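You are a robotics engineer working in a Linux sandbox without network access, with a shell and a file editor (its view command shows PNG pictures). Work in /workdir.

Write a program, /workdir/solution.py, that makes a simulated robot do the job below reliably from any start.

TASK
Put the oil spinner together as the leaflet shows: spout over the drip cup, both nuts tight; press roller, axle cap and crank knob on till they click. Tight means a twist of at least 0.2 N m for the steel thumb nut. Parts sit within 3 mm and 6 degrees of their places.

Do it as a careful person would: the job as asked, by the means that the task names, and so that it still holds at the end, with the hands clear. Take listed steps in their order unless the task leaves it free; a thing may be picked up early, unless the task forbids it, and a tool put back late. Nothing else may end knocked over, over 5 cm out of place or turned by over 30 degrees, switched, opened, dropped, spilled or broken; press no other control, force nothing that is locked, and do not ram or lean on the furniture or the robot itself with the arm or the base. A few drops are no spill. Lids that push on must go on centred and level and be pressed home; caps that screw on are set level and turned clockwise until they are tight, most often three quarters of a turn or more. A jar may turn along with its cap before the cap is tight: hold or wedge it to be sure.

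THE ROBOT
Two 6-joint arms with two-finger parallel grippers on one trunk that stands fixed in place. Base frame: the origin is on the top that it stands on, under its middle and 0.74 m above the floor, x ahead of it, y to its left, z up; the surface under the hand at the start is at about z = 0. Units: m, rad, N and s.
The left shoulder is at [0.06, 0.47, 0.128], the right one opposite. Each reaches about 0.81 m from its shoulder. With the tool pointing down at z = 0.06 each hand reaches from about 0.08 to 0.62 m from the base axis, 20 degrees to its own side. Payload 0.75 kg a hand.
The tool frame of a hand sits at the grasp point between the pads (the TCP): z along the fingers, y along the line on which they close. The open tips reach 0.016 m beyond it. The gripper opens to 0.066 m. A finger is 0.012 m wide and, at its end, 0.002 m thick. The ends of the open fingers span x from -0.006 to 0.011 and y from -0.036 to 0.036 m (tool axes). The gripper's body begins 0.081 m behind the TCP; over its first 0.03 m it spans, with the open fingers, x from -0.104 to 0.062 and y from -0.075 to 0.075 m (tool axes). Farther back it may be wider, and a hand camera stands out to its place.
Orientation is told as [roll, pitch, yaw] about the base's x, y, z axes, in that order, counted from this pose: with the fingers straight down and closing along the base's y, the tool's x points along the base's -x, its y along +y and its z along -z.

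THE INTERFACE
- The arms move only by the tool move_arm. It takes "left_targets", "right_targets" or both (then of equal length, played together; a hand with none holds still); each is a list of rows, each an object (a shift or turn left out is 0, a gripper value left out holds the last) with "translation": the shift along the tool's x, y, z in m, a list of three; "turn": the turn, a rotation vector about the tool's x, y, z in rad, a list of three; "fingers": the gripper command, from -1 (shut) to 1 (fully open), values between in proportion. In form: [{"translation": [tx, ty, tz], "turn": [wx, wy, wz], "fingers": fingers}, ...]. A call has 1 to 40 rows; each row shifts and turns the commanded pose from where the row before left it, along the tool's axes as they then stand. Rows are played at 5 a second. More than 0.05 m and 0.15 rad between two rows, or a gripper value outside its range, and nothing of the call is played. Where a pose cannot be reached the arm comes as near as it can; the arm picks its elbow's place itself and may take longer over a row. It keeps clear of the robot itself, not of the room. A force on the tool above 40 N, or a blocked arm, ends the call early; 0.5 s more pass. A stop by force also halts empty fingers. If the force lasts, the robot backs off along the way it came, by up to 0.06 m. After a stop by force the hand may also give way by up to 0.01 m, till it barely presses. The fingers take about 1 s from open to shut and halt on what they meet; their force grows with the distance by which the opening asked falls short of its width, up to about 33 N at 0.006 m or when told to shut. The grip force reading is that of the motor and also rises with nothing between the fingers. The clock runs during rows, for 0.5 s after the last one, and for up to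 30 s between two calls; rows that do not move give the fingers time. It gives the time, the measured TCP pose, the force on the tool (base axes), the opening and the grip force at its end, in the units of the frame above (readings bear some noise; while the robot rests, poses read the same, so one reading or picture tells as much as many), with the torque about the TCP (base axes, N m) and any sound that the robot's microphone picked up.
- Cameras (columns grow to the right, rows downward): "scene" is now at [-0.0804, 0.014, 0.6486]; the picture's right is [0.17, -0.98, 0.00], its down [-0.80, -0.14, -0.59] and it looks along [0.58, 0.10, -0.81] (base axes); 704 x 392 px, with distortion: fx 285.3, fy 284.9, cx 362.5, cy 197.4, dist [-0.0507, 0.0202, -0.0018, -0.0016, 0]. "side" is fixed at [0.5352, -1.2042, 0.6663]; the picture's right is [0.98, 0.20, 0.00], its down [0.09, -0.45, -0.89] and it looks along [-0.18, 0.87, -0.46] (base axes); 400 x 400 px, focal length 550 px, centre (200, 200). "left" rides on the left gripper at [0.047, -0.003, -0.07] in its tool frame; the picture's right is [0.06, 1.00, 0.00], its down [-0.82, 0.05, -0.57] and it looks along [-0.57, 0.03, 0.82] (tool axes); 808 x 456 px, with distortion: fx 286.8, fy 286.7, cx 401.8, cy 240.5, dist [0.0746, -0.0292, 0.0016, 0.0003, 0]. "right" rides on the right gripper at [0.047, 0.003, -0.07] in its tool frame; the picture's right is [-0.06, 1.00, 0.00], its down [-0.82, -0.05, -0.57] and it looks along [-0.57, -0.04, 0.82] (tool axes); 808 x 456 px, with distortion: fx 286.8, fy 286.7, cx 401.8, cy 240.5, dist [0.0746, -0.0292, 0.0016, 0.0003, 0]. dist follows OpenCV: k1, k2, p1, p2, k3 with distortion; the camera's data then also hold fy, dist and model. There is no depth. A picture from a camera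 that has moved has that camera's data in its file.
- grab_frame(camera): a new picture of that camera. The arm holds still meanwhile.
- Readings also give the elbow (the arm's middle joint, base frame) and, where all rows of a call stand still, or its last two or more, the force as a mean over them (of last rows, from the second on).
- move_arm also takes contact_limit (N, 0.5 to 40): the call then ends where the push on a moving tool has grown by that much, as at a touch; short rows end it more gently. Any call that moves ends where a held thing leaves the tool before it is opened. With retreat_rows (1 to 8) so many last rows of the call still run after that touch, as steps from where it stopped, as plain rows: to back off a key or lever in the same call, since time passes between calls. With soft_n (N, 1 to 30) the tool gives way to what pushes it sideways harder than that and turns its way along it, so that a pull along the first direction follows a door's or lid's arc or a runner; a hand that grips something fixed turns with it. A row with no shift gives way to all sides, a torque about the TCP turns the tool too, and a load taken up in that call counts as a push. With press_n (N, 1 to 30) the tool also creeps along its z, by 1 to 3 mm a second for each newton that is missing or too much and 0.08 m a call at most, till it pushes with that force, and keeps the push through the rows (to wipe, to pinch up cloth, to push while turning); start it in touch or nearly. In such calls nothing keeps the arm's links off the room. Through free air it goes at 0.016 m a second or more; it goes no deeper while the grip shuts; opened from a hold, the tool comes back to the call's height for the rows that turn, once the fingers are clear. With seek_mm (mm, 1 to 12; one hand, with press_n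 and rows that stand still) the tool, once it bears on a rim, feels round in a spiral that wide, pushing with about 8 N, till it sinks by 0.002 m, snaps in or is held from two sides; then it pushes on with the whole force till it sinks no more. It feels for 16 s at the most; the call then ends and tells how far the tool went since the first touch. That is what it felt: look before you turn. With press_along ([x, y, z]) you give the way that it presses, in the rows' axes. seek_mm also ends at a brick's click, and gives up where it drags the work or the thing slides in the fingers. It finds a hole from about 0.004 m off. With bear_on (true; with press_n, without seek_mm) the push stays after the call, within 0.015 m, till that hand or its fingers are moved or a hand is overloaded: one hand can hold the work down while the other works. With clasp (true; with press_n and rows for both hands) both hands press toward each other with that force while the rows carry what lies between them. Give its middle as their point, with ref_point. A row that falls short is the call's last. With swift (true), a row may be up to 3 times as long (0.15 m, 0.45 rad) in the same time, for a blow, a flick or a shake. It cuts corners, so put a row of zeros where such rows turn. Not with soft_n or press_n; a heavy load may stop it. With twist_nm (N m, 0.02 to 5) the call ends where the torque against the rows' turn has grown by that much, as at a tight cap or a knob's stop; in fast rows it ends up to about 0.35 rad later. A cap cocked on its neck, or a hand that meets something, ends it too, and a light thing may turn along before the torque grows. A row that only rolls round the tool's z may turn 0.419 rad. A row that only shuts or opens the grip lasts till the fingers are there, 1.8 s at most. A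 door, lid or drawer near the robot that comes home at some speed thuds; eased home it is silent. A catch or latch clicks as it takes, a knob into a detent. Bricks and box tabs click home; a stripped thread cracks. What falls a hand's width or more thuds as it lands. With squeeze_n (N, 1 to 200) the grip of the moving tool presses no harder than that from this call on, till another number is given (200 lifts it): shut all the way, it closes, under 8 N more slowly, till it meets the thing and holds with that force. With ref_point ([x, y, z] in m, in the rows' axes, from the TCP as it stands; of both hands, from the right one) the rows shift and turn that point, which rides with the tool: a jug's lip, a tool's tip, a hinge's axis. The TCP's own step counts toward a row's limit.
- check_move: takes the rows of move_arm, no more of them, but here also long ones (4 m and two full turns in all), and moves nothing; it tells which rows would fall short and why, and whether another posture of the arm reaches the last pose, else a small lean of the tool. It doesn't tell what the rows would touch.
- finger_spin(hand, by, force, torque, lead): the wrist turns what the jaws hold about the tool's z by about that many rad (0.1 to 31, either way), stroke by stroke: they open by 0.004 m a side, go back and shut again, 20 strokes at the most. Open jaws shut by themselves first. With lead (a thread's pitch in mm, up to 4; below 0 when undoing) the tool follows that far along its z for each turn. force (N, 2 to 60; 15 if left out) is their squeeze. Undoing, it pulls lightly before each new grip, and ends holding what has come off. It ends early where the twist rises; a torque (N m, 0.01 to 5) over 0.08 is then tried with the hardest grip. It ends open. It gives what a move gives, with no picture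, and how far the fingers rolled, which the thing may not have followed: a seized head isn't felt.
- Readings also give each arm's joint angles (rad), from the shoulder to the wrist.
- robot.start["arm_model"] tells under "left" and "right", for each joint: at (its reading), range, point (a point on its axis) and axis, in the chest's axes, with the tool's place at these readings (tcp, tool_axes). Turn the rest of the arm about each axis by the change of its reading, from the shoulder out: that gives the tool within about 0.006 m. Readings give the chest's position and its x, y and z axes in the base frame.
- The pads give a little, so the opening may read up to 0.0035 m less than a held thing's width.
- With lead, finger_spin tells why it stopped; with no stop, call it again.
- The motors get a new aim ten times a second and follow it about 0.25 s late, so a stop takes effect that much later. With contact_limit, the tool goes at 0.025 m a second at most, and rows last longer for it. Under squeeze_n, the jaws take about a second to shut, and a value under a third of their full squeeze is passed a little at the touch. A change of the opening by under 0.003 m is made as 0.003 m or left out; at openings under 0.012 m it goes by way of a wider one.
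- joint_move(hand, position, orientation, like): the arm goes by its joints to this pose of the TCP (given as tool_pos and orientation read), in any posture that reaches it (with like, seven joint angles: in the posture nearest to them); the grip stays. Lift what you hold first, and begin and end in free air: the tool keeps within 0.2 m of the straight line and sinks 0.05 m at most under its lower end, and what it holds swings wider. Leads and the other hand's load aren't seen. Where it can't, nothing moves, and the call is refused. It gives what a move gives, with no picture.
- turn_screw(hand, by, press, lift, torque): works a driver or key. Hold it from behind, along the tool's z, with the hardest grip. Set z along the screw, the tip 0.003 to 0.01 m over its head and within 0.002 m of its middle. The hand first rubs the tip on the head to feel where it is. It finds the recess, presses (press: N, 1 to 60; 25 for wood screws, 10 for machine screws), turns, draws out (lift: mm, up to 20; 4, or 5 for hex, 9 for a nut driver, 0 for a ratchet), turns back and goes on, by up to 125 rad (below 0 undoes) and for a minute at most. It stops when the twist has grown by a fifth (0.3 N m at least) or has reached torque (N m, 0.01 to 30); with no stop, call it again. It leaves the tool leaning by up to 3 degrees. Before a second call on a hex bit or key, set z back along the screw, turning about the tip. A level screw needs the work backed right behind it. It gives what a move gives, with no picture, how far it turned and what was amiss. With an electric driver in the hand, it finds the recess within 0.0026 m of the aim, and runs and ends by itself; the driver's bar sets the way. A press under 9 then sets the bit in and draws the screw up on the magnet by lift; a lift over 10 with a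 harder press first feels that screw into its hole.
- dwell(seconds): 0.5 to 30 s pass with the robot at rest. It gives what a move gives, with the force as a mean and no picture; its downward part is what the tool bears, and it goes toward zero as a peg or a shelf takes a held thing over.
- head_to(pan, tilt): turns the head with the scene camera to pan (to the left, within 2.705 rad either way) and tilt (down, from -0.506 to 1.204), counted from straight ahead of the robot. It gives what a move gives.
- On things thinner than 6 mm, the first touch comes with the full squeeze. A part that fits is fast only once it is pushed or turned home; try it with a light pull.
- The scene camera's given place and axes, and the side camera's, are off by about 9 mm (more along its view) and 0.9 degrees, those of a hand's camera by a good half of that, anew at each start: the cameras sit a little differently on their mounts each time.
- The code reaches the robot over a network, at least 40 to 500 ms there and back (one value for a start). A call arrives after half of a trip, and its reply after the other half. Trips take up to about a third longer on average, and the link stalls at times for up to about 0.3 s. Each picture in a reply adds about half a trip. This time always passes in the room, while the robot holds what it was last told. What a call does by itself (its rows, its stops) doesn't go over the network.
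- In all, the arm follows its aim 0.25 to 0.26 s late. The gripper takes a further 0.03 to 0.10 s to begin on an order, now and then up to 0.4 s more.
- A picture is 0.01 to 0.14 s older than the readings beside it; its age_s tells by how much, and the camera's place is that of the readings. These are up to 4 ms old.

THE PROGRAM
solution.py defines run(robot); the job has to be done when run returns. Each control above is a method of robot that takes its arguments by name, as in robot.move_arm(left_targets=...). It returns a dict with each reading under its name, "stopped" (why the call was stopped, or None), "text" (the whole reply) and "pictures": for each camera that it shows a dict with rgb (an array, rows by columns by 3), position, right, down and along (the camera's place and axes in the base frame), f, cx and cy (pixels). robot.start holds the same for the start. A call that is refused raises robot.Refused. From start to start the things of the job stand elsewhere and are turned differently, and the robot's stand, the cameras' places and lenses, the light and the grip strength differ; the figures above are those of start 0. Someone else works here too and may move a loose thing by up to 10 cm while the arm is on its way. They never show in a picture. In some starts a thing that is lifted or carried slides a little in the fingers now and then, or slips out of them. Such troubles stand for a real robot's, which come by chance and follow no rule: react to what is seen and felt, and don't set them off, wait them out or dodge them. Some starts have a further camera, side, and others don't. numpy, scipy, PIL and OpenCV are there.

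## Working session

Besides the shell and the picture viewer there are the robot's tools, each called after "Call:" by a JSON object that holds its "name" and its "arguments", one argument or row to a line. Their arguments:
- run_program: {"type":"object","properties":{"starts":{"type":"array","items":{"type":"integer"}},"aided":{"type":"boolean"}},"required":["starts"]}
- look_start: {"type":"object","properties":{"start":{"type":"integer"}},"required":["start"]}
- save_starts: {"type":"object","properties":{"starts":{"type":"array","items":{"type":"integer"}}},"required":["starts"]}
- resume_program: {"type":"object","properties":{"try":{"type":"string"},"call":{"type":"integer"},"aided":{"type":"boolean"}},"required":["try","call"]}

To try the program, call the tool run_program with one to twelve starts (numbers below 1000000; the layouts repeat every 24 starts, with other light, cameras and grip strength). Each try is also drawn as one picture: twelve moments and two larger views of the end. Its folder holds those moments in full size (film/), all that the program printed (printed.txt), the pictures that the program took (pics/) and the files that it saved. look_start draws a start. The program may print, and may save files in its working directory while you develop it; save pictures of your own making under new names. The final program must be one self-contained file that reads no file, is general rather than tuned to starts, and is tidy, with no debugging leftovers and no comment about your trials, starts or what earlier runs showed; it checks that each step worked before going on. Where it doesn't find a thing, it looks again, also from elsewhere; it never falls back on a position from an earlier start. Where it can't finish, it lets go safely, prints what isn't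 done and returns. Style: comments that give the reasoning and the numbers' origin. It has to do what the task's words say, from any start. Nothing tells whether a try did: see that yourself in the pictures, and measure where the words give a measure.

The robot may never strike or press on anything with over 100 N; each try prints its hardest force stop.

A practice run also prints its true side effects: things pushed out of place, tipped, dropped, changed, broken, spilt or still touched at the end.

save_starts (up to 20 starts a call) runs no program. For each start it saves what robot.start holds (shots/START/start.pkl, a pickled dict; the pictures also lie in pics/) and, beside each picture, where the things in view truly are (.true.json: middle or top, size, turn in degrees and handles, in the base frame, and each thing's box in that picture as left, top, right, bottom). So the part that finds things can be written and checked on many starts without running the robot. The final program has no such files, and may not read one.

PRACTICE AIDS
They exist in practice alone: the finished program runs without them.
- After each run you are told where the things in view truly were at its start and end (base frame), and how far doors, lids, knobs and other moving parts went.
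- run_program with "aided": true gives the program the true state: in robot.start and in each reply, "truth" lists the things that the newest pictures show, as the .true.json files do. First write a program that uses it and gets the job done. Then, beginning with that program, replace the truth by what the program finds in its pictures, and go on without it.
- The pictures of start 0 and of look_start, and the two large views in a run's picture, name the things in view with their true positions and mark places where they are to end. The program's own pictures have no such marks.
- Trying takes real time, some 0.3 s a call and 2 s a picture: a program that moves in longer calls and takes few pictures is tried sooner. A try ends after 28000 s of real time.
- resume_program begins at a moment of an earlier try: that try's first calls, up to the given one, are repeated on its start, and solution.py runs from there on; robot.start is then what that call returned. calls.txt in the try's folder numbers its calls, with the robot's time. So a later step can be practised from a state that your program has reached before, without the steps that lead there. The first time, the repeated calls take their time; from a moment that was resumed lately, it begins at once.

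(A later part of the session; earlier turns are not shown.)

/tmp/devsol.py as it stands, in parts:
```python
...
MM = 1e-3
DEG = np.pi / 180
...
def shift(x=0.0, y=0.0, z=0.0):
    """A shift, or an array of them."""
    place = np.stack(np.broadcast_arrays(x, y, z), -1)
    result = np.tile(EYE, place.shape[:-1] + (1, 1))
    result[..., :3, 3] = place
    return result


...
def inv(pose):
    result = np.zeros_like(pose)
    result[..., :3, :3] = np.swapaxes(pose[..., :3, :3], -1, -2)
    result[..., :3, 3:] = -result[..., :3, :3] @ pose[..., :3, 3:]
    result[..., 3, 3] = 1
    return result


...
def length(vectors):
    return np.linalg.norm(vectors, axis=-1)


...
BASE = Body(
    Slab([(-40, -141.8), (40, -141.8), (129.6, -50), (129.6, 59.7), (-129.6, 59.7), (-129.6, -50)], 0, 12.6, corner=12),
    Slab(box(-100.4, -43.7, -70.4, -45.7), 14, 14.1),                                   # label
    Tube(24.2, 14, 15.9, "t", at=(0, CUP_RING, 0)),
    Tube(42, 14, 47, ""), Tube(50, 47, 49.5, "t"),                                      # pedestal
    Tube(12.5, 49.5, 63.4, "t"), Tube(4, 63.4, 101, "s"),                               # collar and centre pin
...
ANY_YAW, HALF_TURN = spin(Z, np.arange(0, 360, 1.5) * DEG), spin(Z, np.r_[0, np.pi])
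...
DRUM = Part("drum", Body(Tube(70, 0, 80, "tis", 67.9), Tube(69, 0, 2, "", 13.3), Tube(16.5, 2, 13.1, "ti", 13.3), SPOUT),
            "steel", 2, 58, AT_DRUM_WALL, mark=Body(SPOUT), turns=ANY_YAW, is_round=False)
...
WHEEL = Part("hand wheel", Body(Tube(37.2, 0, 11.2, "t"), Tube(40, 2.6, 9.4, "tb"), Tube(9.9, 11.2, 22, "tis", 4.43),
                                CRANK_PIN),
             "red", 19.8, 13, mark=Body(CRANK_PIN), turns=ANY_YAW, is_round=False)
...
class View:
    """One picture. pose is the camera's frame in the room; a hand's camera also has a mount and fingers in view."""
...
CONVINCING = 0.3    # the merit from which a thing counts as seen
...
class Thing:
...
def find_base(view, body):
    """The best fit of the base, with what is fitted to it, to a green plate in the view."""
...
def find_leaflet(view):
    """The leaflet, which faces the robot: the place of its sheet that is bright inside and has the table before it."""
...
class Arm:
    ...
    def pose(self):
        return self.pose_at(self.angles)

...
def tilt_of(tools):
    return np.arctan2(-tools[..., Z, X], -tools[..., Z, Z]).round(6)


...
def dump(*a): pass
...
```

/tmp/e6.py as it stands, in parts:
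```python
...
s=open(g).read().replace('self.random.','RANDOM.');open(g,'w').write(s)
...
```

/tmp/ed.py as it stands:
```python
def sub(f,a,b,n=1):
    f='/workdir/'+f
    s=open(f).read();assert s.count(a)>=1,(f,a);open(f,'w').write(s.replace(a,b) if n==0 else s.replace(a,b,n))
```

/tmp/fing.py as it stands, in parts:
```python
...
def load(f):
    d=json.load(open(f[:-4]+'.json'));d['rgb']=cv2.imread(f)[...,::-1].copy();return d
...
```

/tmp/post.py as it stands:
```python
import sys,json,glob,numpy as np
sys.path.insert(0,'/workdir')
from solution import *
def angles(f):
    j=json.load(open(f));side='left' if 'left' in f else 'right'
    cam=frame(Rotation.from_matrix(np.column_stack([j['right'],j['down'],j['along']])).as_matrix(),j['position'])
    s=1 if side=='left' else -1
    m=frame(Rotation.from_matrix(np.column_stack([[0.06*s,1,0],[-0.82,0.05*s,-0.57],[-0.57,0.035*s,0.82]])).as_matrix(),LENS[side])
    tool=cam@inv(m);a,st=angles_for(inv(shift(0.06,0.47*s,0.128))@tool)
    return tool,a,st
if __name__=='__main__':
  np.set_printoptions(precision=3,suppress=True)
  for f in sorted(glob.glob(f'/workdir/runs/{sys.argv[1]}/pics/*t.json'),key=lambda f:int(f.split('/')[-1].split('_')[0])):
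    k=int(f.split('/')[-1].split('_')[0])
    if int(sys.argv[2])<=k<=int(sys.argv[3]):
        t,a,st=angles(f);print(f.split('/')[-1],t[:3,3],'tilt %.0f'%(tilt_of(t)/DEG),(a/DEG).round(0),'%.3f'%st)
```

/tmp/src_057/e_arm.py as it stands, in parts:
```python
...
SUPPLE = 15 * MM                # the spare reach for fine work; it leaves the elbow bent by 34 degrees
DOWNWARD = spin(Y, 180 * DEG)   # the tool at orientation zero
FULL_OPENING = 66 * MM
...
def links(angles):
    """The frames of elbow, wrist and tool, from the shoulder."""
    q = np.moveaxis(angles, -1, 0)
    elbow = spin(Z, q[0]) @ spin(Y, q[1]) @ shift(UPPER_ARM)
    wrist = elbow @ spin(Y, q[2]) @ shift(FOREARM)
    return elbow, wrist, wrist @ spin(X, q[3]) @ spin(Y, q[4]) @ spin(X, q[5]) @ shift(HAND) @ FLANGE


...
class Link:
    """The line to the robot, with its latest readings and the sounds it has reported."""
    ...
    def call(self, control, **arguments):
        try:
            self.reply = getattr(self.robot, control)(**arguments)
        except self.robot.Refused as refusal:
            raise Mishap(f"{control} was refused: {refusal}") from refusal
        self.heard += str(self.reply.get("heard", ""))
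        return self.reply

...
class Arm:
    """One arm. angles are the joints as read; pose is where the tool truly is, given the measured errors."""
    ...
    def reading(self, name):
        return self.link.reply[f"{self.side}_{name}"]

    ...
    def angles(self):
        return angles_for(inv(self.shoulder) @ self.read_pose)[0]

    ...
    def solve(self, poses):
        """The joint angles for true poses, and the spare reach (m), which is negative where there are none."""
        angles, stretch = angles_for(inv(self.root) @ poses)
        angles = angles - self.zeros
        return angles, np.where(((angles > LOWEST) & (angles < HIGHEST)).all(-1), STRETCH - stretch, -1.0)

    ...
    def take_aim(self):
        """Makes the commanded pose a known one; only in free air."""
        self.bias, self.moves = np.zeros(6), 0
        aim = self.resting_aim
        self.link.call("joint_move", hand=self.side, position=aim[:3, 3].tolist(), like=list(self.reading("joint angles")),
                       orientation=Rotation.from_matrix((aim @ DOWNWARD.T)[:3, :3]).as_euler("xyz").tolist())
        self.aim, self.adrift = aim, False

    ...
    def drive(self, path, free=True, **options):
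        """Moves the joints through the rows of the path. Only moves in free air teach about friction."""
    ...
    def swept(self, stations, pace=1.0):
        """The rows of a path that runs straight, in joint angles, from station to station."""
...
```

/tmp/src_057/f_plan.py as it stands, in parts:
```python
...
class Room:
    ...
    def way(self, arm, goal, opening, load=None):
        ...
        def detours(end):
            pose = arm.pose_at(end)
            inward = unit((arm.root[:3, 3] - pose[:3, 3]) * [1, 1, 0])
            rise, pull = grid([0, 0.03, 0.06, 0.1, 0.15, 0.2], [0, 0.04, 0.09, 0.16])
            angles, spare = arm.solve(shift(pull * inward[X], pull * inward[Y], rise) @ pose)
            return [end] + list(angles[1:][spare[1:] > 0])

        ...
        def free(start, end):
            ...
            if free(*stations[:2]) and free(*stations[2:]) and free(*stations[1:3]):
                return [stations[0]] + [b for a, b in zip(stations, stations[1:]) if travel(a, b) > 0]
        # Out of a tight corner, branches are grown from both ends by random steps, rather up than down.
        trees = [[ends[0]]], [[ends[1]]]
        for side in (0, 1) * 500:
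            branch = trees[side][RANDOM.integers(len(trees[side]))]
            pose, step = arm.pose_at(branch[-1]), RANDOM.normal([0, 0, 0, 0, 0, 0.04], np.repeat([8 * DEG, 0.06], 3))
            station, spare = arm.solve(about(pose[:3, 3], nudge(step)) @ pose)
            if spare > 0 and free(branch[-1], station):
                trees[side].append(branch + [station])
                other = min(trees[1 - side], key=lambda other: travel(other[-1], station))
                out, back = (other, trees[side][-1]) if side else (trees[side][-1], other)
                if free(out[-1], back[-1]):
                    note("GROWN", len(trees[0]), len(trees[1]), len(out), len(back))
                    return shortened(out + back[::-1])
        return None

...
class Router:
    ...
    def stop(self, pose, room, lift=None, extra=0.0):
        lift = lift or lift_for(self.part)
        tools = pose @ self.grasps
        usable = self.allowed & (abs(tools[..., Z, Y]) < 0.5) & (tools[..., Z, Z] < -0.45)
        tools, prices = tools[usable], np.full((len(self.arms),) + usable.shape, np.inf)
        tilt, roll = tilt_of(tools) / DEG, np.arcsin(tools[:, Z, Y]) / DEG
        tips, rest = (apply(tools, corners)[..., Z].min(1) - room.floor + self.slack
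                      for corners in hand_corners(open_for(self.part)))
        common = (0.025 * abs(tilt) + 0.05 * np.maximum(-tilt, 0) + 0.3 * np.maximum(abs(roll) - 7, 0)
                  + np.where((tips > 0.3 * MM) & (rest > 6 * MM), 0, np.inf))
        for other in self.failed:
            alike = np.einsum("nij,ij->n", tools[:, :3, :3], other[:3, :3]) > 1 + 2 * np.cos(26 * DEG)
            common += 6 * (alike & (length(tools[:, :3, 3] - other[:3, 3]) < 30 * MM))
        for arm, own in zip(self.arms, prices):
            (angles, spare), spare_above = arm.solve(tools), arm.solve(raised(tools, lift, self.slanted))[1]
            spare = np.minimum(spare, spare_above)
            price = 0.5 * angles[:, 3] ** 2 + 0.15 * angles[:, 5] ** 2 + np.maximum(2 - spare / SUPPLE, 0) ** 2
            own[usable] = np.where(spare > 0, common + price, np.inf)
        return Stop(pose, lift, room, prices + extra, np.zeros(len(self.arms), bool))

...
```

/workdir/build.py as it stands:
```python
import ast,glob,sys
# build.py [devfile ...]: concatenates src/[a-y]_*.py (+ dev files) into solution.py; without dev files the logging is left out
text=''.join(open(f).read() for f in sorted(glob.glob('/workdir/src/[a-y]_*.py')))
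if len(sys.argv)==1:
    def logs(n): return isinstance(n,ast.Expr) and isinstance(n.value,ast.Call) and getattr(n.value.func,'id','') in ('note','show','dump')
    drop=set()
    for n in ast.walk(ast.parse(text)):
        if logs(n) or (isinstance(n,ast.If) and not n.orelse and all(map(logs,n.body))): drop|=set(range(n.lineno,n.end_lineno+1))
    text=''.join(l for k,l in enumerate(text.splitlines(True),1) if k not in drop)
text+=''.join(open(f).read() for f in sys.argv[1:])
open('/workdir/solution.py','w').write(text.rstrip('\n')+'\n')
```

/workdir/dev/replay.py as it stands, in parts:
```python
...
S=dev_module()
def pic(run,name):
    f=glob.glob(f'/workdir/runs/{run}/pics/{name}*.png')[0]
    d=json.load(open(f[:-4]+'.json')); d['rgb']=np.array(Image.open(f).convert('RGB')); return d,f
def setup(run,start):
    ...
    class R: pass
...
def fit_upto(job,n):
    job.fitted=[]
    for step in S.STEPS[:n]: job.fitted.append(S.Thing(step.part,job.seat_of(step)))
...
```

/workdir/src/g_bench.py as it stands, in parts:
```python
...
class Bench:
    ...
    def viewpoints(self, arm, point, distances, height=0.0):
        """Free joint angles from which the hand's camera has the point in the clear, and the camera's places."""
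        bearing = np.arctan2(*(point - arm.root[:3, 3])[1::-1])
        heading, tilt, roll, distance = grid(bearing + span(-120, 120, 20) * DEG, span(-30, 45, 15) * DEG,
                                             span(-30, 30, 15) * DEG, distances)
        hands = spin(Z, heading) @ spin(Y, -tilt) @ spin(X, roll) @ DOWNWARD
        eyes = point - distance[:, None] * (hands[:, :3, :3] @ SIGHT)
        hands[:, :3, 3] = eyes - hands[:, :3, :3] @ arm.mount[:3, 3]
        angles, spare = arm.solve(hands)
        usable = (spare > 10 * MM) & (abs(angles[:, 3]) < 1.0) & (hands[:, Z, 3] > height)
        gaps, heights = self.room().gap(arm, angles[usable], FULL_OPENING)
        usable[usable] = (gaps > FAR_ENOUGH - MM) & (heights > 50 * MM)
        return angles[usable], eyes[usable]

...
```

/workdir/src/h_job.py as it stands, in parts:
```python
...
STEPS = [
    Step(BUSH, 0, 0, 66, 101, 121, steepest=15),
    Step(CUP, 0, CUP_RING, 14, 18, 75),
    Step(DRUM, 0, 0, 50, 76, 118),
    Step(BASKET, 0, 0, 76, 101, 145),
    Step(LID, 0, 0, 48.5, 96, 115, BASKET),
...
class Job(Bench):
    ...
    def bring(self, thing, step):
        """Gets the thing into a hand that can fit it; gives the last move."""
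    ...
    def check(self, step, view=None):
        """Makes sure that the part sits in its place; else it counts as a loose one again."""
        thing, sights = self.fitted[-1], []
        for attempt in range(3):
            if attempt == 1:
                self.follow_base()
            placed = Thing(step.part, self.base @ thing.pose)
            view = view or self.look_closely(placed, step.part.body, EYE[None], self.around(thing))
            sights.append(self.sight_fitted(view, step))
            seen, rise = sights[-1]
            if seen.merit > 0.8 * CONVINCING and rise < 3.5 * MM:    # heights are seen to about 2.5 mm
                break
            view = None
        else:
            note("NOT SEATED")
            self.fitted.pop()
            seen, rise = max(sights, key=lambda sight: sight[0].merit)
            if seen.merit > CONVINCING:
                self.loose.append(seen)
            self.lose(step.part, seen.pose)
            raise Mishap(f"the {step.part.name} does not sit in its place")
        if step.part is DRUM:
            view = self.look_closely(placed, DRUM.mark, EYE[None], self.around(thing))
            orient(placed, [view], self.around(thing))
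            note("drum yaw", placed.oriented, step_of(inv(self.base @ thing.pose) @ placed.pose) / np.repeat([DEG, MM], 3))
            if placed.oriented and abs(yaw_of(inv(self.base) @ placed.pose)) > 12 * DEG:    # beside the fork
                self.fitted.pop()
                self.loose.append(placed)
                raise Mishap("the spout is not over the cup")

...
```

View /tmp/o74.png

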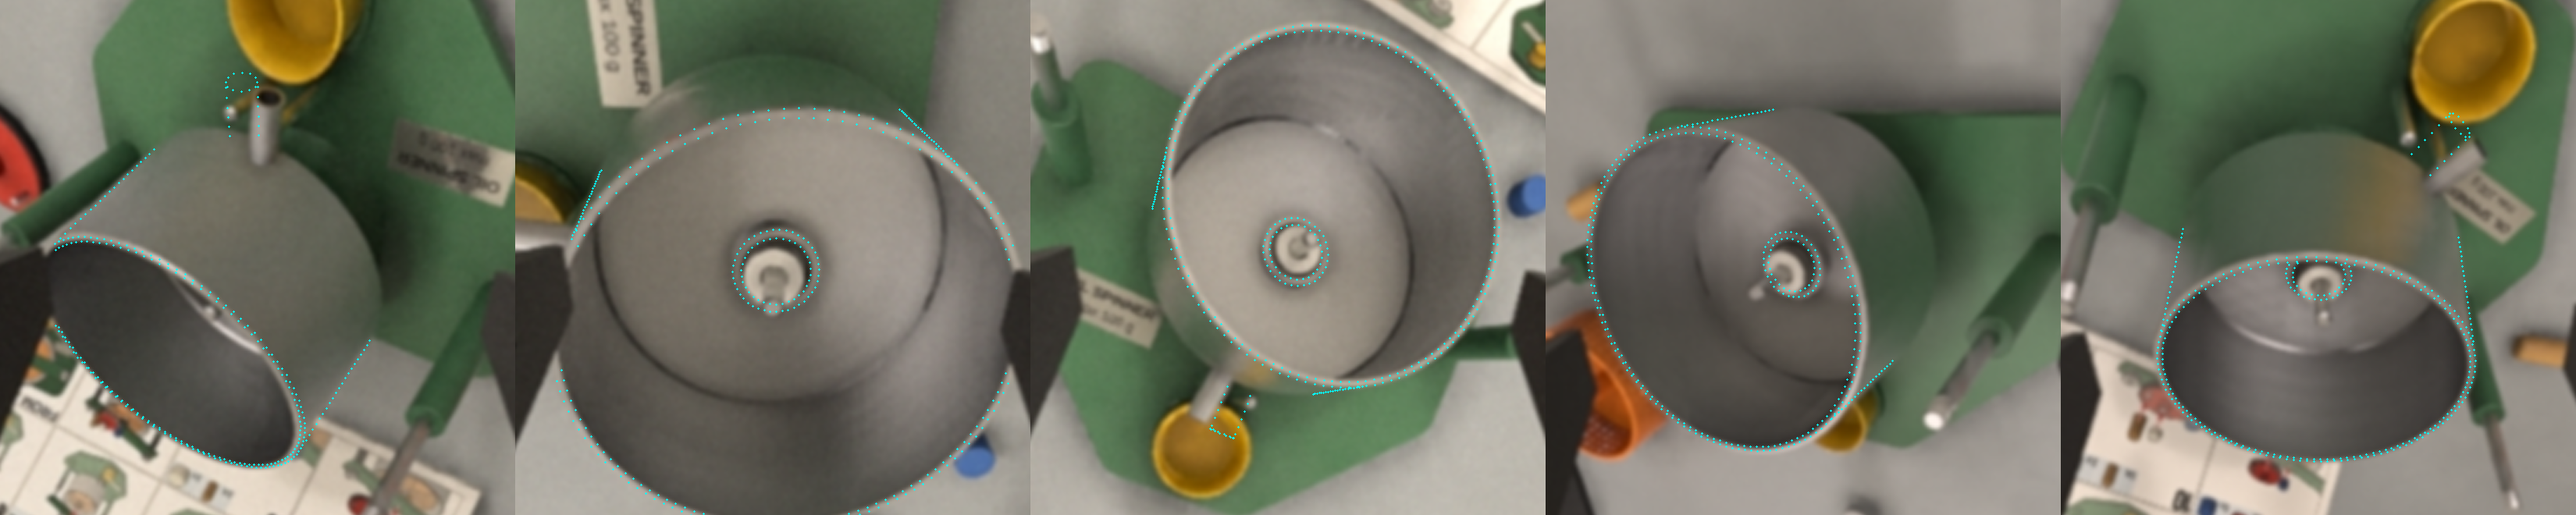

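```bash
cd /workdir; cat dev/z_job.py; cat src/i_run.py; grep -n "" runs/057_start74/calls.txt | sed -n 205,262p | cut -d: -f2- | tr '\n' ';'
```

```text
import os
WATCH=[None];SHOWN=[0];CALLS=[0];JOB=[None]
def show(view,items,scale=1.5):
    im=cv2.resize(view.rgb.clip(0,255).astype(np.uint8)[...,::-1],None,fx=scale,fy=scale,interpolation=cv2.INTER_CUBIC)
    for k,(body,pose) in enumerate(items):
        others=Body().joined([it for j,it in enumerate(items) if j!=k])
        for p in view.outline(body,pose,others)[1]:
            u,v=np.round((p+0.5)*scale-0.5).astype(int);im[v,u]=[(0,0,255),(255,255,0),(255,0,255)][k%3]
    cv2.imwrite(f'v{CALLS[0]:04d}_{SHOWN[0]:03d}.jpg',im,[1,90]);note(f'      [v{CALLS[0]:04d}_{SHOWN[0]:03d}]');SHOWN[0]+=1
_init=View.__init__
def _keep(s,picture,opening=None): _init(s,picture,opening);s.picture=picture
View.__init__=_keep
def dump(tag,views,*rest):
    if not views: return
    light=[(v.picture,v.opening,v.pose,v.mount,v.tool) for v in views]
    rest=[[([p for p in NAMES.values() if p.body is b]+[None])[0:1]+[q] for b,q in r] if isinstance(r,list) and r and isinstance(r[0],tuple) else r for r in rest]
    P(open(f'{tag}{CALLS[0]:04d}.pkl','wb')).dump((light,rest,JOB[0].link.robot.truth,JOB[0].base));note('dumped',tag,CALLS[0])
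    for t in JOB[0].link.robot.truth.values():
        if NAMES.get(t['name']) is WATCH[0]: note('   TRUE',t['name'],np.array(t['centre'])/MM,'tilt',t['tilt'],t['foot_top_z'])
DICE=np.random.default_rng(int(time.time()));DROPPED=set()
class Spy:
    def __init__(s,robot): s.r=robot;s.start=robot.start;s.Refused=robot.Refused;s.truth={}
    def __getattr__(s,name):
        f=getattr(s.r,name)
        def g(**k):
            b=JOB[0];arm=b and name=='move_arm' and next((a for a in b.arms if a.held and a.side+'_targets' in k),None)
            lifting=arm and DROPAT[1]>1 and arm.errand and arm.moves==0 and arm.held.shown is not None and len(k[arm.side+'_targets'])>3
            if arm and (lifting or DROPAT[1]<=1 and not arm.errand and len(k[arm.side+'_targets'])>9) and arm.held.part.name in DROPS and len(b.fitted) not in DROPPED and b.head is not None:
                rows=k[arm.side+'_targets'];n=int(len(rows)*DICE.uniform(*DROPAT));DROPPED.add(len(b.fitted))
                if lifting:
                    up=(arm.pose[:3,:3].T@np.r_[DICE.normal(0,0.006,2),0.015]).tolist()
                    rows=rows+[{'translation':up} for _ in range(6)];n=len(rows)-6+DICE.integers(-2,3)
                rows=rows[:n+3];rows[n]=dict(rows[n],fingers=min(1,(arm.opening+0.016)/0.033-1))
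                f(**{arm.side+'_targets':rows});r=f(**{arm.side+'_targets':[{'fingers':-1}]});CALLS[0]+=2
                arm.aim=frame(Rotation.from_euler("xyz",r[arm.side+"_orientation"]).as_matrix(),r[arm.side+"_tool_pos"])@DOWNWARD
                r=s.r.joint_move(hand=arm.side,position=list(r[arm.side+"_tool_pos"]),orientation=list(r[arm.side+"_orientation"]));CALLS[0]+=1
                b.link.reply=r;note('   >> DROPPED',arm.held.part.name,n,arm.pose[:3,3]/MM,(inv(b.base)@arm.pose)[:3,3]/MM)
                return dict(r,stopped='dropped on purpose')
            r=f(**k);CALLS[0]+=1
            for i,t in enumerate(r.get('truth',[]) if name=='grab_frame' else []): s.truth[t['name'],sum(u['name']==t['name'] for u in r['truth'][:i])]=t
            s.last=r
            extra=[l for l in r['text'].split('\n') if l and 'joints allow' not in l and not l.startswith(('time_s','left_','right_','chest','head ','stops so far'))]
            if extra and name!='grab_frame': note('   >>',CALLS[0],name,' | '.join(extra).replace('; the commanded pose is now the measured one','')[:300])
            b=JOB[0]
            if name=='grab_frame' and WATCH[0] and b:
                for t in r.get('truth',[]):
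                    if t['name']=='spinner base': s.base=t
                for t in r.get('truth',[]):
                    if NAMES.get(t['name']) is WATCH[0] and hasattr(s,'base'):
                        B=shift(*s.base['centre'][:2])@spin(Z,s.base['yaw']*DEG)@shift(y=0.041)
                        c=apply(inv(B),t['centre']);txt=''
                        for a in b.arms:
                            if a.held:
                                e=apply(b.base,c)-apply(a.pose@a.held.pose,(0,0,a.held.part.height/2))
                                if length(e)<0.03: txt=f' inhand err {e/MM}'
                        if length(c[:2])<0.14 or txt: note('      T',c/MM,'tilt',t['tilt'],'yaw',t['yaw']-s.base['yaw'],t['foot_top_z'],'B',s.base['centre'][:2],s.base['yaw'],txt)
            return r
        return g
class P(pickle.Pickler):
    def persistent_id(s,o):
        if isinstance(o,type) and o.__name__ in ('Job','Arm','Link','Thing','Load'): return ('cls',o.__name__)
        if isinstance(o,Part): return ('part',o.name)
        if isinstance(o,Step): return ('step',STEPS.index(o))
        if isinstance(o,Spy): return ('robot',0)
def save(b,k):
    P(open(f'state{k:02d}.pkl','wb')).dump(dict(k=k,calls=CALLS[0],job=b));note('==== step',k,'call',CALLS[0],'time',b.link.reply['time_s'],'cpu',time.process_time())
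def restore(robot,f):
    class U(pickle.Unpickler):
        def persistent_load(s,i): return {'cls':lambda:globals()[i[1]],'part':lambda:{p.name:p for p in NAMES.values()}[i[1]],'step':lambda:STEPS[i[1]],'robot':lambda:robot}[i[0]]()
    st=U(open(f,'rb')).load();CALLS[0]=st['calls']
    return st['job'],st['k']
def run(robot):
    robot=Spy(robot)
    try:
        if RESUME:
            best=min(RESUME.split(','),key=lambda f:abs(restore(robot,f)[0].link.reply['time_s']-robot.start['time_s']));note(best)
            b,first=restore(robot,best);b.robot_cloud=ROBOT.surface(12*MM);b.link.call('dwell',seconds=0.5);JOB[0]=b
        else:
            b=JOB[0]=Job(robot);first=0
            assert b.persist(b.survey,[s.part for s in STEPS]);note('surveyed',b.link.reply['time_s'],'cpu',time.process_time())
            b.persist(b.make_way)
        for k in range(first,LAST):
            save(b,k);WATCH[0]=STEPS[k].part
            assert b.persist(b.do,STEPS[k])
        save(b,LAST)
        b.persist(b.clear_hands);robot.grab_frame(camera='scene')
    except Exception:
        note(traceback.format_exc());print(traceback.format_exc()[-300:])
def run(robot):
    job, left = Job(robot), list(STEPS)
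    if job.persist(job.survey, [step.part for step in STEPS]):
        job.persist(job.make_way)
        while left and job.persist(job.do, left[0]):
            left.pop(0)
    if not job.persist(job.clear_hands):
        print("Not done: the hands could not be brought clear.")
    if left:
        print("Not done:", ", ".join(step.part.name for step in left) + ".")
    else:
        print("The oil spinner is put together.")
205 492.6 s move_arm;206 494.1 s move_arm;207 494.5 s grab_frame;208 498.2 s move_arm;209 498.7 s grab_frame;210 502.4 s move_arm;211 506.2 s move_arm;212 506.5 s grab_frame;213 510.8 s move_arm;214 514.1 s move_arm;215 514.4 s grab_frame;216 519.1 s move_arm;217 519.6 s grab_frame;218 523.3 s move_arm;219 523.7 s grab_frame;220 530.0 s move_arm;221 536.7 s move_arm;222 537.1 s grab_frame;223 542.8 s move_arm;224 543.2 s grab_frame;225 562.7 s move_arm;226 566.4 s move_arm;227 566.8 s grab_frame;228 570.0 s move_arm;229 570.3 s grab_frame;230 573.7 s move_arm;231 574.1 s grab_frame;232 578.3 s move_arm;233 582.1 s move_arm;234 582.4 s grab_frame;235 587.1 s move_arm;236 591.1 s move_arm;237 591.4 s grab_frame;238 596.3 s move_arm;239 600.3 s move_arm;240 600.7 s grab_frame;241 604.4 s move_arm;242 604.8 s grab_frame;243 609.0 s move_arm;244 611.5 s move_arm;245 611.9 s grab_frame;246 615.5 s move_arm;247 616.0 s grab_frame;248 618.7 s move_arm;249 619.1 s grab_frame;250 623.7 s move_arm;251 624.1 s grab_frame;252 629.3 s move_arm;253 632.6 s move_arm;254 633.0 s grab_frame;255 636.7 s move_arm;256 637.1 s grab_frame;257 641.0 s move_arm;258 641.4 s grab_frame;259 646.0 s move_arm;260 646.5 s grab_frame;261 650.3 s move_arm;262 654.1 s move_arm;
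```

```bash
cd /workdir; cat dev/z_probe.py | head -40; grep -n -i "stop\|force" runs/057_start77/calls.txt | head -5; cat runs/057_start77/printed.txt | cut -c1-220 | head -20; ls runs/057_start77/pics | grep png | tail -22 | tr '\n' ' '; python /tmp/post.py 057_start77 400 999 | tail -22
```

```text
def run(robot):
    link=Link(robot);arm=Arm(link,'left');other=Arm(link,'right')
    for a in (arm,other):
        a.take_aim();a.drive(a.swept([a.angles,a.solve(a.root@shift(0.2,0,0.19)@DOWNWARD)[0]]))
    arm.grip(32*MM)
    out=[];b0=-66*DEG;od=np.array([np.cos(b0),np.sin(b0),0])
    for head in (0,45,90,135,160):
        q=arm.solve(shift(*(np.array([0.06,0.47,0.16])+0.2*od))@spin(Z,b0+head*DEG)@DOWNWARD)[0]
        arm.drive(arm.swept([arm.angles,q]))
        for lean in (0,15,30,38,48):
            for z in (0.008,0.025,0.045,0.065,0.09,0.12,0.16):
                goal=shift(*(np.array([0.06,0.47,z])+0.2*od))@nudge(np.r_[lean*DEG*np.cross([0,0,1],od),0,0,0])@spin(Z,b0+head*DEG)@DOWNWARD@shift(-0.004,0,-0.0115)
                st=step_of(inv(arm.aim)@goal);inw=goal[:3,:3].T@(-0.15*od)
                txt=robot.check_move(left_targets=[{'translation':st[3:].tolist(),'turn':st[:3].tolist()},{'translation':inw.tolist()}])['text']
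                out.append((head,lean,z,goal,txt))
    pickle.dump(out,open('probe.pkl','wb'))
Trouble: the lid has turned in the fingers.
Trouble: the bridge bar does not go all the way down.
Trouble: the bridge bar is no longer where it was.
Trouble: stopped in row 2 (left hand): the force on the tool passed its limit at 40 N (the readings are from after the stop); the commanded pose is now the measured one.
Trouble: stopped in row 3 (left hand): the force on the tool passed its limit at 40 N (the readings are from after the stop); the commanded pose is now the measured one.
Trouble: stopped in row 4 (left hand): the force on the tool passed its limit at 40 N (the readings are from after the stop); the commanded pose is now the measured one.
Trouble: stopped in row 4 (left hand): the force on the tool passed its limit at 40 N (the readings are from after the stop); the commanded pose is now the measured one.
Trouble: stopped in row 4 (left hand): the force on the tool passed its limit at 40 N (the readings are from after the stop); the commanded pose is now the measured one.
Trouble: stopped in row 4 (left hand): the force on the tool passed its limit at 40 N (the readings are from after the stop); the commanded pose is now the measured one.
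Trouble: stopped in row 5 (left hand): the force on the tool passed its limit at 40 N (the readings are from after the stop); the commanded pose is now the measured one.
Trouble: stopped in row 5 (left hand): the force on the tool passed its limit at 40 N (the readings are from after the stop); the commanded pose is now the measured one.
Trouble: stopped in row 4 (left hand): the force on the tool passed its limit at 40 N (the readings are from after the stop); the commanded pose is now the measured one.
Trouble: stopped in row 5 (left hand): the force on the tool passed its limit at 40 N (the readings are from after the stop); the commanded pose is now the measured one.
Trouble: stopped in row 5 (left hand): the force on the tool passed its limit at 40 N (the readings are from after the stop); the commanded pose is now the measured one.
Not done: bridge bar, thumb nut, thumb nut, hand wheel, drive roller, axle cap, crank knob.
332_left.png 335_right.png 337_right.png 340_left.png 346_scene.png 348_left.png 351_right.png 354_left.png 357_right.png 359_right.png 362_right.png 364_right.png 367_right.png 370_left.png 372_left.png 378_left.png 404_left.png 406_left.png 412_left.png 415_scene.png 417_left.png 420_right.png 404_left.json [ 0.198 -0.216  0.063] tilt 43 [-83. -26.  36.  22.  41. -37.] 0.577
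406_left.json [ 0.2   -0.218  0.1  ] tilt 40 [-82. -24.  24.  17.  52. -32.] 0.592
412_left.json [ 0.201 -0.219  0.105] tilt 40 [-82. -24.  22.  16.  54. -31.] 0.594
417_left.json [0.216 0.117 0.28 ] tilt 1 [-65. -73.  62.  -2. 100.  -1.] 0.520
420_right.json [ 0.218 -0.047  0.269] tilt 1 [ 70. -58.  43.  -0. 105.   4.] 0.564
```

```bash
cd /workdir; cat > /tmp/e1.py <<'EOF'
import sys; sys.path.insert(0,'/tmp')
from ed import sub
sub('src/f_plan.py','''            own[usable] = np.where(spare > 0, common + price, np.inf)
''','''            own[usable] = np.where(spare > 0, common + price + 2.5 * np.maximum(STIFF - spare, 0) / MM, np.inf)
''')
sub('src/f_plan.py','spare[1:] > 0]','spare[1:] > STIFF]')
sub('src/f_plan.py','if spare > 0 and free(branch[-1], station):','if spare > STIFF and free(branch[-1], station):')
sub('src/g_bench.py','(spare > 10 * MM) &','(spare > STIFF) &')
sub('src/e_arm.py','''DOWNWARD = spin''','''STIFF = 10 * MM                 # with less to spare, the joints' friction can read as 40 N and stop a free move
DOWNWARD = spin''')
EOF
python /tmp/e1.py; cat > dev/z_probe2.py <<'EOF'
def run(robot):
    link=Link(robot);arm=Arm(link,'left');other=Arm(link,'right')
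    for a in (arm,other):
        a.take_aim();a.drive(a.swept([a.angles,a.solve(a.root@shift(0.2,0,0.19)@DOWNWARD)[0]]))
    home=arm.angles
    def go(q,pace=0.7):
        if arm.adrift: arm.take_aim()
        r=arm.drive(arm.swept([arm.angles,q],pace),free=False)
        return ('STOP '+r['stopped'][11:17] if r['stopped'] else 'ok',int(length(arm.reading('contact_force'))),int(arm.angles[2]/DEG))
    for far in (np.array([-20,-28,22,16,60,-31])*DEG,np.array([-30,-26,20,0,85,0])*DEG):
      for how in ('direct','slow','elbow','lift+elbow','joint'):
        out=[go(home),go(far+np.array([0,-6,14,0,0,0])*DEG),go(far,0.4)]
        q=arm.angles
        if how=='direct': out.append(go(home))
        if how=='slow': out.append(go(home,0.2))
        if how=='elbow': out+=[go(q+np.array([0,0,12,0,-12,0])*DEG),go(home)]
        if how=='lift+elbow': out+=[go(q+np.array([0,-7,0,0,7,0])*DEG),go(arm.angles+np.array([0,0,14,0,-14,0])*DEG),go(home)]
        if how=='joint':
            aim=arm.shoulder@links(q+np.array([0,-10,14,0,-4,0])*DEG)[2]
            r=link.call("joint_move", hand='left', position=aim[:3, 3].tolist(), like=list(arm.reading("joint angles")),orientation=Rotation.from_matrix((aim @ DOWNWARD.T)[:3, :3]).as_euler("xyz").tolist())
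            arm.aim,arm.adrift=aim,bool(r['stopped']);out+=[(r['stopped'] or 'ok')[:30],int(arm.angles[2]/DEG),go(home)]
        print(how,out[1:])
        for _ in range(8):
            if arm.angles[2]>40*DEG: break
            go(home)
EOF
python build.py dev/z_note.py dev/z_probe2.py; python - <<'EOF'
import sys; sys.path.insert(0,'/workdir')
import numpy as np, solution as S
for q in ([-20,-28,22,16,60,-31],[-30,-26,20,0,85,0],[-20,-28,34,16,48,-31],[-30,-26,32,0,73,0]):
    print((S.shift(0.06,0.47,0.128)@S.links(np.array(q)*S.DEG)[2])[:3,3])
EOF
```

```text
[0.72 0.28 0.15]
[0.59 0.16 0.1 ]
[0.72 0.27 0.08]
[0.59 0.16 0.03]
```

```bash
cd /workdir; sed -i 's/np.array(\[-20,-28,22,16,60,-31\])\*DEG,np.array(\[-30,-26,20,0,85,0\])\*DEG/np.array([-80,-28,22,16,54,-31])*DEG,np.array([-78,-33,20,0,80,0])*DEG/' dev/z_probe2.py; sed -i 's/np.array(\[0,0,12,0,-12,0\])/np.array([0,0,10,0,-20,0])/' dev/z_probe2.py; python build.py dev/z_note.py dev/z_probe2.py; python - <<'EOF'
import sys; sys.path.insert(0,'/workdir')
import numpy as np, solution as S
for q in ([-80,-28,22,16,54,-31],[-78,-33,20,0,80,0],[-80,-28,32,16,34,-31],[-78,-33,30,0,60,0]):
    print((S.shift(0.06,0.47,0.128)@S.links(np.array(q)*S.DEG)[2])[:3,3])
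import json
for t in json.load(open('/workdir/shots/0/pics/000_scene.true.json'))['things']: print(t['name'],t['centre'],t['foot_top_z'])
EOF
```

```text
[ 0.23 -0.21  0.16]
[ 0.19 -0.14  0.18]
[ 0.22 -0.24  0.13]
[ 0.2  -0.18  0.14]
spinner base [0.325, 0.033, 0.084] [0.0, 0.168]
drip cup [0.214, -0.328, 0.014] [0.0, 0.028]
bearing bush [0.085, -0.231, 0.005] [0.0, 0.01]
spinner drum [0.56, 0.294, 0.04] [0.0, 0.08]
spinner basket [0.282, 0.298, 0.048] [0.0, 0.096]
spinner lid [0.269, 0.484, 0.011] [0.0, 0.021]
spacer sleeve [0.13, -0.085, 0.02] [0.0, 0.04]
spacer sleeve [0.336, -0.258, 0.02] [0.0, 0.04]
bridge bar [0.279, -0.173, 0.021] [0.0, 0.041]
hand wheel [0.496, -0.377, 0.013] [0.0, 0.025]
steel thumb nut [0.109, -0.173, 0.007] [0.0, 0.014]
steel thumb nut [0.472, -0.028, 0.007] [0.0, 0.014]
drive roller [0.445, -0.221, 0.009] [0.0, 0.018]
axle cap [0.507, -0.239, 0.007] [0.0, 0.013]
crank knob [0.407, 0.225, 0.009] [0.0, 0.018]
oil spinner leaflet [0.634, -0.01, 0.133] [0.0, 0.265]
```

Call:
{"name": "run_program", "arguments": {
  "starts": [0]
}}

```text
start 0: the program ran to its end; ended at 216 s after 56 calls; force stops 0; side effects: none; picture: runs/059_start0/film.png
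truly, at the start (base frame, m): spinner base middle [0.325, 0.033, 0.084], turned -88.0 degrees; drip cup middle [0.214, -0.328, 0.014], turned -37.0 degrees; bearing bush middle [0.085, -0.231, 0.005], turned 82.0 degrees; spinner drum middle [0.56, 0.294, 0.04], turned 95.0 degrees; spinner basket middle [0.282, 0.298, 0.048], turned -85.0 degrees; spinner lid middle [0.269, 0.484, 0.011], turned 159.0 degrees; spacer sleeve middle [0.13, -0.085, 0.02], turned -131.0 degrees; spacer sleeve middle [0.336, -0.258, 0.02], turned 61.0 degrees; bridge bar middle [0.279, -0.173, 0.021], turned -169.0 degrees; hand wheel middle [0.496, -0.377, 0.013], turned 146.0 degrees; steel thumb nut middle [0.109, -0.173, 0.007], turned -112.0 degrees; steel thumb nut middle [0.472, -0.028, 0.007], turned -40.0 degrees; drive roller middle [0.445, -0.221, 0.009], turned -32.0 degrees; axle cap middle [0.507, -0.239, 0.007], turned 174.0 degrees; crank knob middle [0.407, 0.225, 0.009], turned 86.0 degrees; oil spinner leaflet middle [0.634, -0.01, 0.133], turned -90.0 degrees
truly, at the end (base frame, m): spinner base middle [0.325, 0.033, 0.084], turned -88.0 degrees; drip cup middle [0.214, -0.328, 0.014], turned -37.0 degrees; bearing bush middle [0.085, -0.231, 0.005], turned 82.0 degrees; spinner drum middle [0.56, 0.294, 0.04], turned 95.0 degrees; spinner basket middle [0.282, 0.298, 0.048], turned -85.0 degrees; spinner lid middle [0.269, 0.484, 0.011], turned 159.0 degrees; spacer sleeve middle [0.13, -0.085, 0.02], turned -131.0 degrees; spacer sleeve middle [0.336, -0.258, 0.02], turned 61.0 degrees; bridge bar middle [0.279, -0.173, 0.021], turned -169.0 degrees; hand wheel middle [0.496, -0.377, 0.013], turned 146.0 degrees; steel thumb nut middle [0.109, -0.173,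 0.007], turned -112.0 degrees; steel thumb nut middle [0.472, -0.028, 0.007], turned -40.0 degrees; drive roller middle [0.445, -0.221, 0.009], turned -32.0 degrees; axle cap middle [0.507, -0.239, 0.007], turned 174.0 degrees; crank knob middle [0.407, 0.225, 0.009], turned 86.0 degrees
direct [('ok', 23, 35), ('ok', 29, 23), ('ok', 12, 87)]
slow [('ok', 13, 36), ('ok', 30, 22), ('ok', 10, 87)]
elbow [('ok', 23, 36), ('ok', 8, 22), ('ok', 16, 32), ('ok', 10, 87)]
lift+elbow [('ok', 24, 36), ('ok', 28, 23), ('ok', 20, 25), ('ok', 14, 39), ('ok', 10, 87)]
joint [('ok', 21, 36), ('ok', 29, 22), 'ok', 36, ('ok', 12, 87)]
direct [('ok', 24, 34), ('ok', 6, 20), ('ok', 13, 87)]
slow [('ok', 25, 33), ('ok', 11, 20), ('ok', 10, 87)]
elbow [('ok', 23, 34), ('ok', 28, 20), ('ok', 20, 30), ('ok', 11, 87)]
lift+elbow [('ok', 23, 34), ('ok', 29, 21), ('ok', 20, 21), ('ok', 13, 36), ('ok', 12, 88)]
joint [('ok', 24, 35), ('ok', 27, 21), 'ok', 35, ('ok', 12, 87)]
```

Call:
{"name": "run_program", "arguments": {
  "starts": [77]
}}

```text
start 77: the program ran to its end; ended at 241 s after 56 calls; force stops 0; side effects: none; picture: runs/060_start77/film.png
truly, at the start (base frame, m): spinner base middle [0.242, 0.03, 0.084], turned -20.0 degrees; drip cup middle [0.235, -0.247, 0.014], turned -129.0 degrees; bearing bush middle [0.395, -0.278, 0.005], turned 22.0 degrees; spinner drum middle [0.565, 0.355, 0.04], turned -33.0 degrees; spinner basket middle [0.28, 0.26, 0.048], turned 85.0 degrees; spinner lid middle [0.228, 0.488, 0.011], turned 123.0 degrees; spacer sleeve middle [0.113, -0.265, 0.02], turned 64.0 degrees; spacer sleeve middle [0.173, -0.181, 0.02], turned 122.0 degrees; bridge bar middle [0.472, -0.237, 0.021], turned -83.0 degrees; hand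 wheel middle [0.37, -0.175, 0.013], turned -70.0 degrees; steel thumb nut middle [0.171, -0.376, 0.007], turned 127.0 degrees; steel thumb nut middle [0.343, -0.424, 0.007], turned -173.0 degrees; drive roller middle [0.491, 0.079, 0.009], turned -157.0 degrees; axle cap middle [0.115, -0.339, 0.007], turned -26.0 degrees; crank knob middle [0.424, 0.3, 0.009], turned -135.0 degrees; oil spinner leaflet middle [0.627, -0.008, 0.133], turned -91.0 degrees
truly, at the end (base frame, m): spinner base middle [0.242, 0.03, 0.084], turned -20.0 degrees; drip cup middle [0.235, -0.247, 0.014], turned -129.0 degrees; bearing bush middle [0.395, -0.278, 0.005], turned 22.0 degrees; spinner drum middle [0.565, 0.355, 0.04], turned -33.0 degrees; spinner basket middle [0.28, 0.26, 0.048], turned 85.0 degrees; spinner lid middle [0.228, 0.488, 0.011], turned 123.0 degrees; spacer sleeve middle [0.113, -0.265, 0.02], turned 64.0 degrees; spacer sleeve middle [0.173, -0.181, 0.02], turned 122.0 degrees; bridge bar middle [0.472, -0.237, 0.021], turned -83.0 degrees; hand wheel middle [0.37, -0.175, 0.013], turned -70.0 degrees; steel thumb nut middle [0.171, -0.376, 0.007], turned 127.0 degrees; steel thumb nut middle [0.343, -0.424, 0.007], turned -173.0 degrees; drive roller middle [0.491, 0.079, 0.009], turned -157.0 degrees; axle cap middle [0.115, -0.339, 0.007], turned -26.0 degrees; crank knob middle [0.424, 0.3, 0.009], turned -135.0 degrees
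direct [('ok', 6, 36), ('ok', 31, 21), ('ok', 12, 87)]
slow [('ok', 19, 35), ('ok', 30, 21), ('ok', 11, 87)]
elbow [('ok', 24, 36), ('ok', 26, 22), ('ok', 25, 32), ('ok', 11, 87)]
lift+elbow [('ok', 25, 36), ('ok', 30, 21), ('ok', 34, 21), ('ok', 20, 35), ('ok', 12, 87)]
joint [('ok', 24, 35), ('ok', 5, 20), 'ok', 34, ('ok', 11, 87)]
direct [('ok', 26, 33), ('ok', 7, 20), ('ok', 11, 87)]
slow [('ok', 25, 34), ('ok', 30, 20), ('ok', 11, 87)]
elbow [('ok', 24, 34), ('ok', 30, 20), ('ok', 22, 30), ('ok', 11, 87)]
lift+elbow [('ok', 26, 33), ('ok', 29, 20), ('ok', 31, 20), ('ok', 22, 34), ('ok', 12, 87)]
joint [('ok', 27, 33), ('ok', 7, 19), 'ok', 32, ('ok', 11, 87)]
```

```bash
cd /workdir; cat > /tmp/e1.py <<'EOF'
import sys; sys.path.insert(0,'/tmp')
from ed import sub
sub('src/h_job.py','''            if seen.merit > CONVINCING:
                self.loose.append(seen)
''','''            if seen.merit > CONVINCING:
                self.loose.append(replace(seen, oriented=step.part.turns is not ANY_YAW))
''')
EOF
python /tmp/e1.py; cat > /tmp/mkstate.py <<'EOF'
import sys; sys.path.insert(0,'/workdir/dev')
from replay import *
from devsol import *
run,start,k,scene=sys.argv[1],int(sys.argv[2]),int(sys.argv[3]),sys.argv[4]
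job,look=setup(run,start); fit_upto(job,k)
sc=View(pic(run,scene)[0]); found=find_base(sc,BASE); job.head=job.base@inv(found.pose)@sc.pose; print(found.support)
sc.pose=job.head; job.leaflet=find_leaflet(sc)
part=STEPS[k].part
later={s.part for s in STEPS[k+1:]}
job.loose=[t for t in job.truth if t.part in later and t.part is not part]
for t in job.loose: t.oriented=t.part.mark is None
job.tumbled={part}; job.last_seen=job.base@shift(z=0.056) if part is DRUM else shift(0.27,0,0.2)
for a in job.arms:
    a.__dict__.pop('look',None)
truth=job.__dict__.pop('truth'); R=job.link.robot
job.link.reply={'time_s':0}
class P(pickle.Pickler):
    def persistent_id(s,o):
        if o is R: return ('robot',0)
        if isinstance(o,type) and o.__name__ in ('Job','Arm','Link','Thing','Load'): return ('cls',o.__name__)
        if isinstance(o,Part): return ('part',o.name)
P(open(f'/workdir/runs/{run}/tail.pkl','wb')).dump(dict(k=k,calls=0,job=job))
if part is WHEEL:
    S.VERBOSE=True; job.link.reply=R.start
    thing=Thing(WHEEL,pickle.load(open('/tmp/pose79.pkl','rb'))); job.loose.append(thing)
    print(thing.lean/DEG,thing.askew,thing.bottom)
    def take(thing,move,lift): print('TAKE',move.arm.side,move.final,move.slanted,tilt_of(thing.pose@move.grasp)/DEG,tilt_of(move.grasp)/DEG,move.arm.solve(thing.pose@move.grasp)); raise SystemExit
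    job.take=take
    job.bring(thing,STEPS[k])
EOF
python /tmp/mkstate.py 057_start74 74 2 008; time python /tmp/mkstate.py 057_start79 79 10 007; dev/mk.sh 3 /workdir/runs/057_start74/tail.pkl
```

```text
0.7777777777777778
0.8796791443850267
90.0 True 0.0378548181047062
chain hand wheel 15.26 [('left', np.int64(654)), ('left', np.int64(424))]
move hand wheel left False -5.76
TAKE left False False -5.757194517033538 44.99999063801583 (array([-0.91, -0.7 ,  0.82, -0.13,  1.42, -0.7 ]), array(0.04))
real	0m10.177s
user	0m10.014s
sys	0m0.767s
```

Call:
{"name": "resume_program", "arguments": {
  "try": "057_start74",
  "call": 234,
  "aided": true
}}

```text
start 74: the program ran to its end; ended at 737 s after 55 calls; force stops 0; side effects: none; picture: runs/061_start74/film.png
truly, at the start (base frame, m): spinner base middle [0.334, 0.05, 0.084], turned -90.0 degrees; drip cup middle [0.222, -0.144, 0.014], turned 13.0 degrees; bearing bush middle [0.167, -0.337, 0.005], turned -142.0 degrees; spinner drum middle [0.58, 0.323, 0.04], turned -78.0 degrees; spinner basket middle [0.228, 0.275, 0.048], turned -85.0 degrees; spinner lid middle [0.568, 0.535, 0.011], turned 166.0 degrees; spacer sleeve middle [0.268, -0.355, 0.02], turned 138.0 degrees; spacer sleeve middle [0.165, -0.283, 0.02], turned -143.0 degrees; bridge bar middle [0.435, -0.312, 0.021], turned 163.0 degrees; hand wheel middle [0.423, -0.185, 0.013], turned 56.0 degrees; steel thumb nut middle [0.153, 0.048, 0.007], turned 18.0 degrees; steel thumb nut middle [0.05, -0.224, 0.007], turned 106.0 degrees; drive roller middle [0.485, -0.083, 0.009], turned 132.0 degrees; axle cap middle [0.213, -0.342, 0.007], turned -76.0 degrees; crank knob middle [0.376, 0.242, 0.009], turned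 -68.0 degrees; oil spinner leaflet middle [0.634, -0.01, 0.133], turned -90.0 degrees
truly, at the end (base frame, m): spinner base middle [0.334, 0.05, 0.084], turned -90.0 degrees; drip cup middle [0.266, 0.05, 0.028], turned -31.0 degrees; bearing bush middle [0.376, 0.05, 0.071], turned 92.0 degrees; spinner drum middle [0.363, 0.05, 0.09], turned -90.0 degrees; spinner basket middle [0.228, 0.275, 0.048], turned -85.0 degrees; spinner lid middle [0.568, 0.535, 0.011], turned 166.0 degrees; spacer sleeve middle [0.268, -0.355, 0.02], turned 138.0 degrees; spacer sleeve middle [0.165, -0.283, 0.02], turned -143.0 degrees; bridge bar middle [0.435, -0.312, 0.021], turned 163.0 degrees; hand wheel middle [0.423, -0.185, 0.013], turned 56.0 degrees; steel thumb nut middle [0.153, 0.048, 0.007], turned 18.0 degrees; steel thumb nut middle [0.05, -0.224, 0.007], turned 106.0 degrees; drive roller middle [0.485, -0.083, 0.009], turned 132.0 degrees; axle cap middle [0.213, -0.342, 0.007], turned -76.0 degrees; crank knob middle [0.376, 0.242, 0.009], turned -68.0 degrees
```

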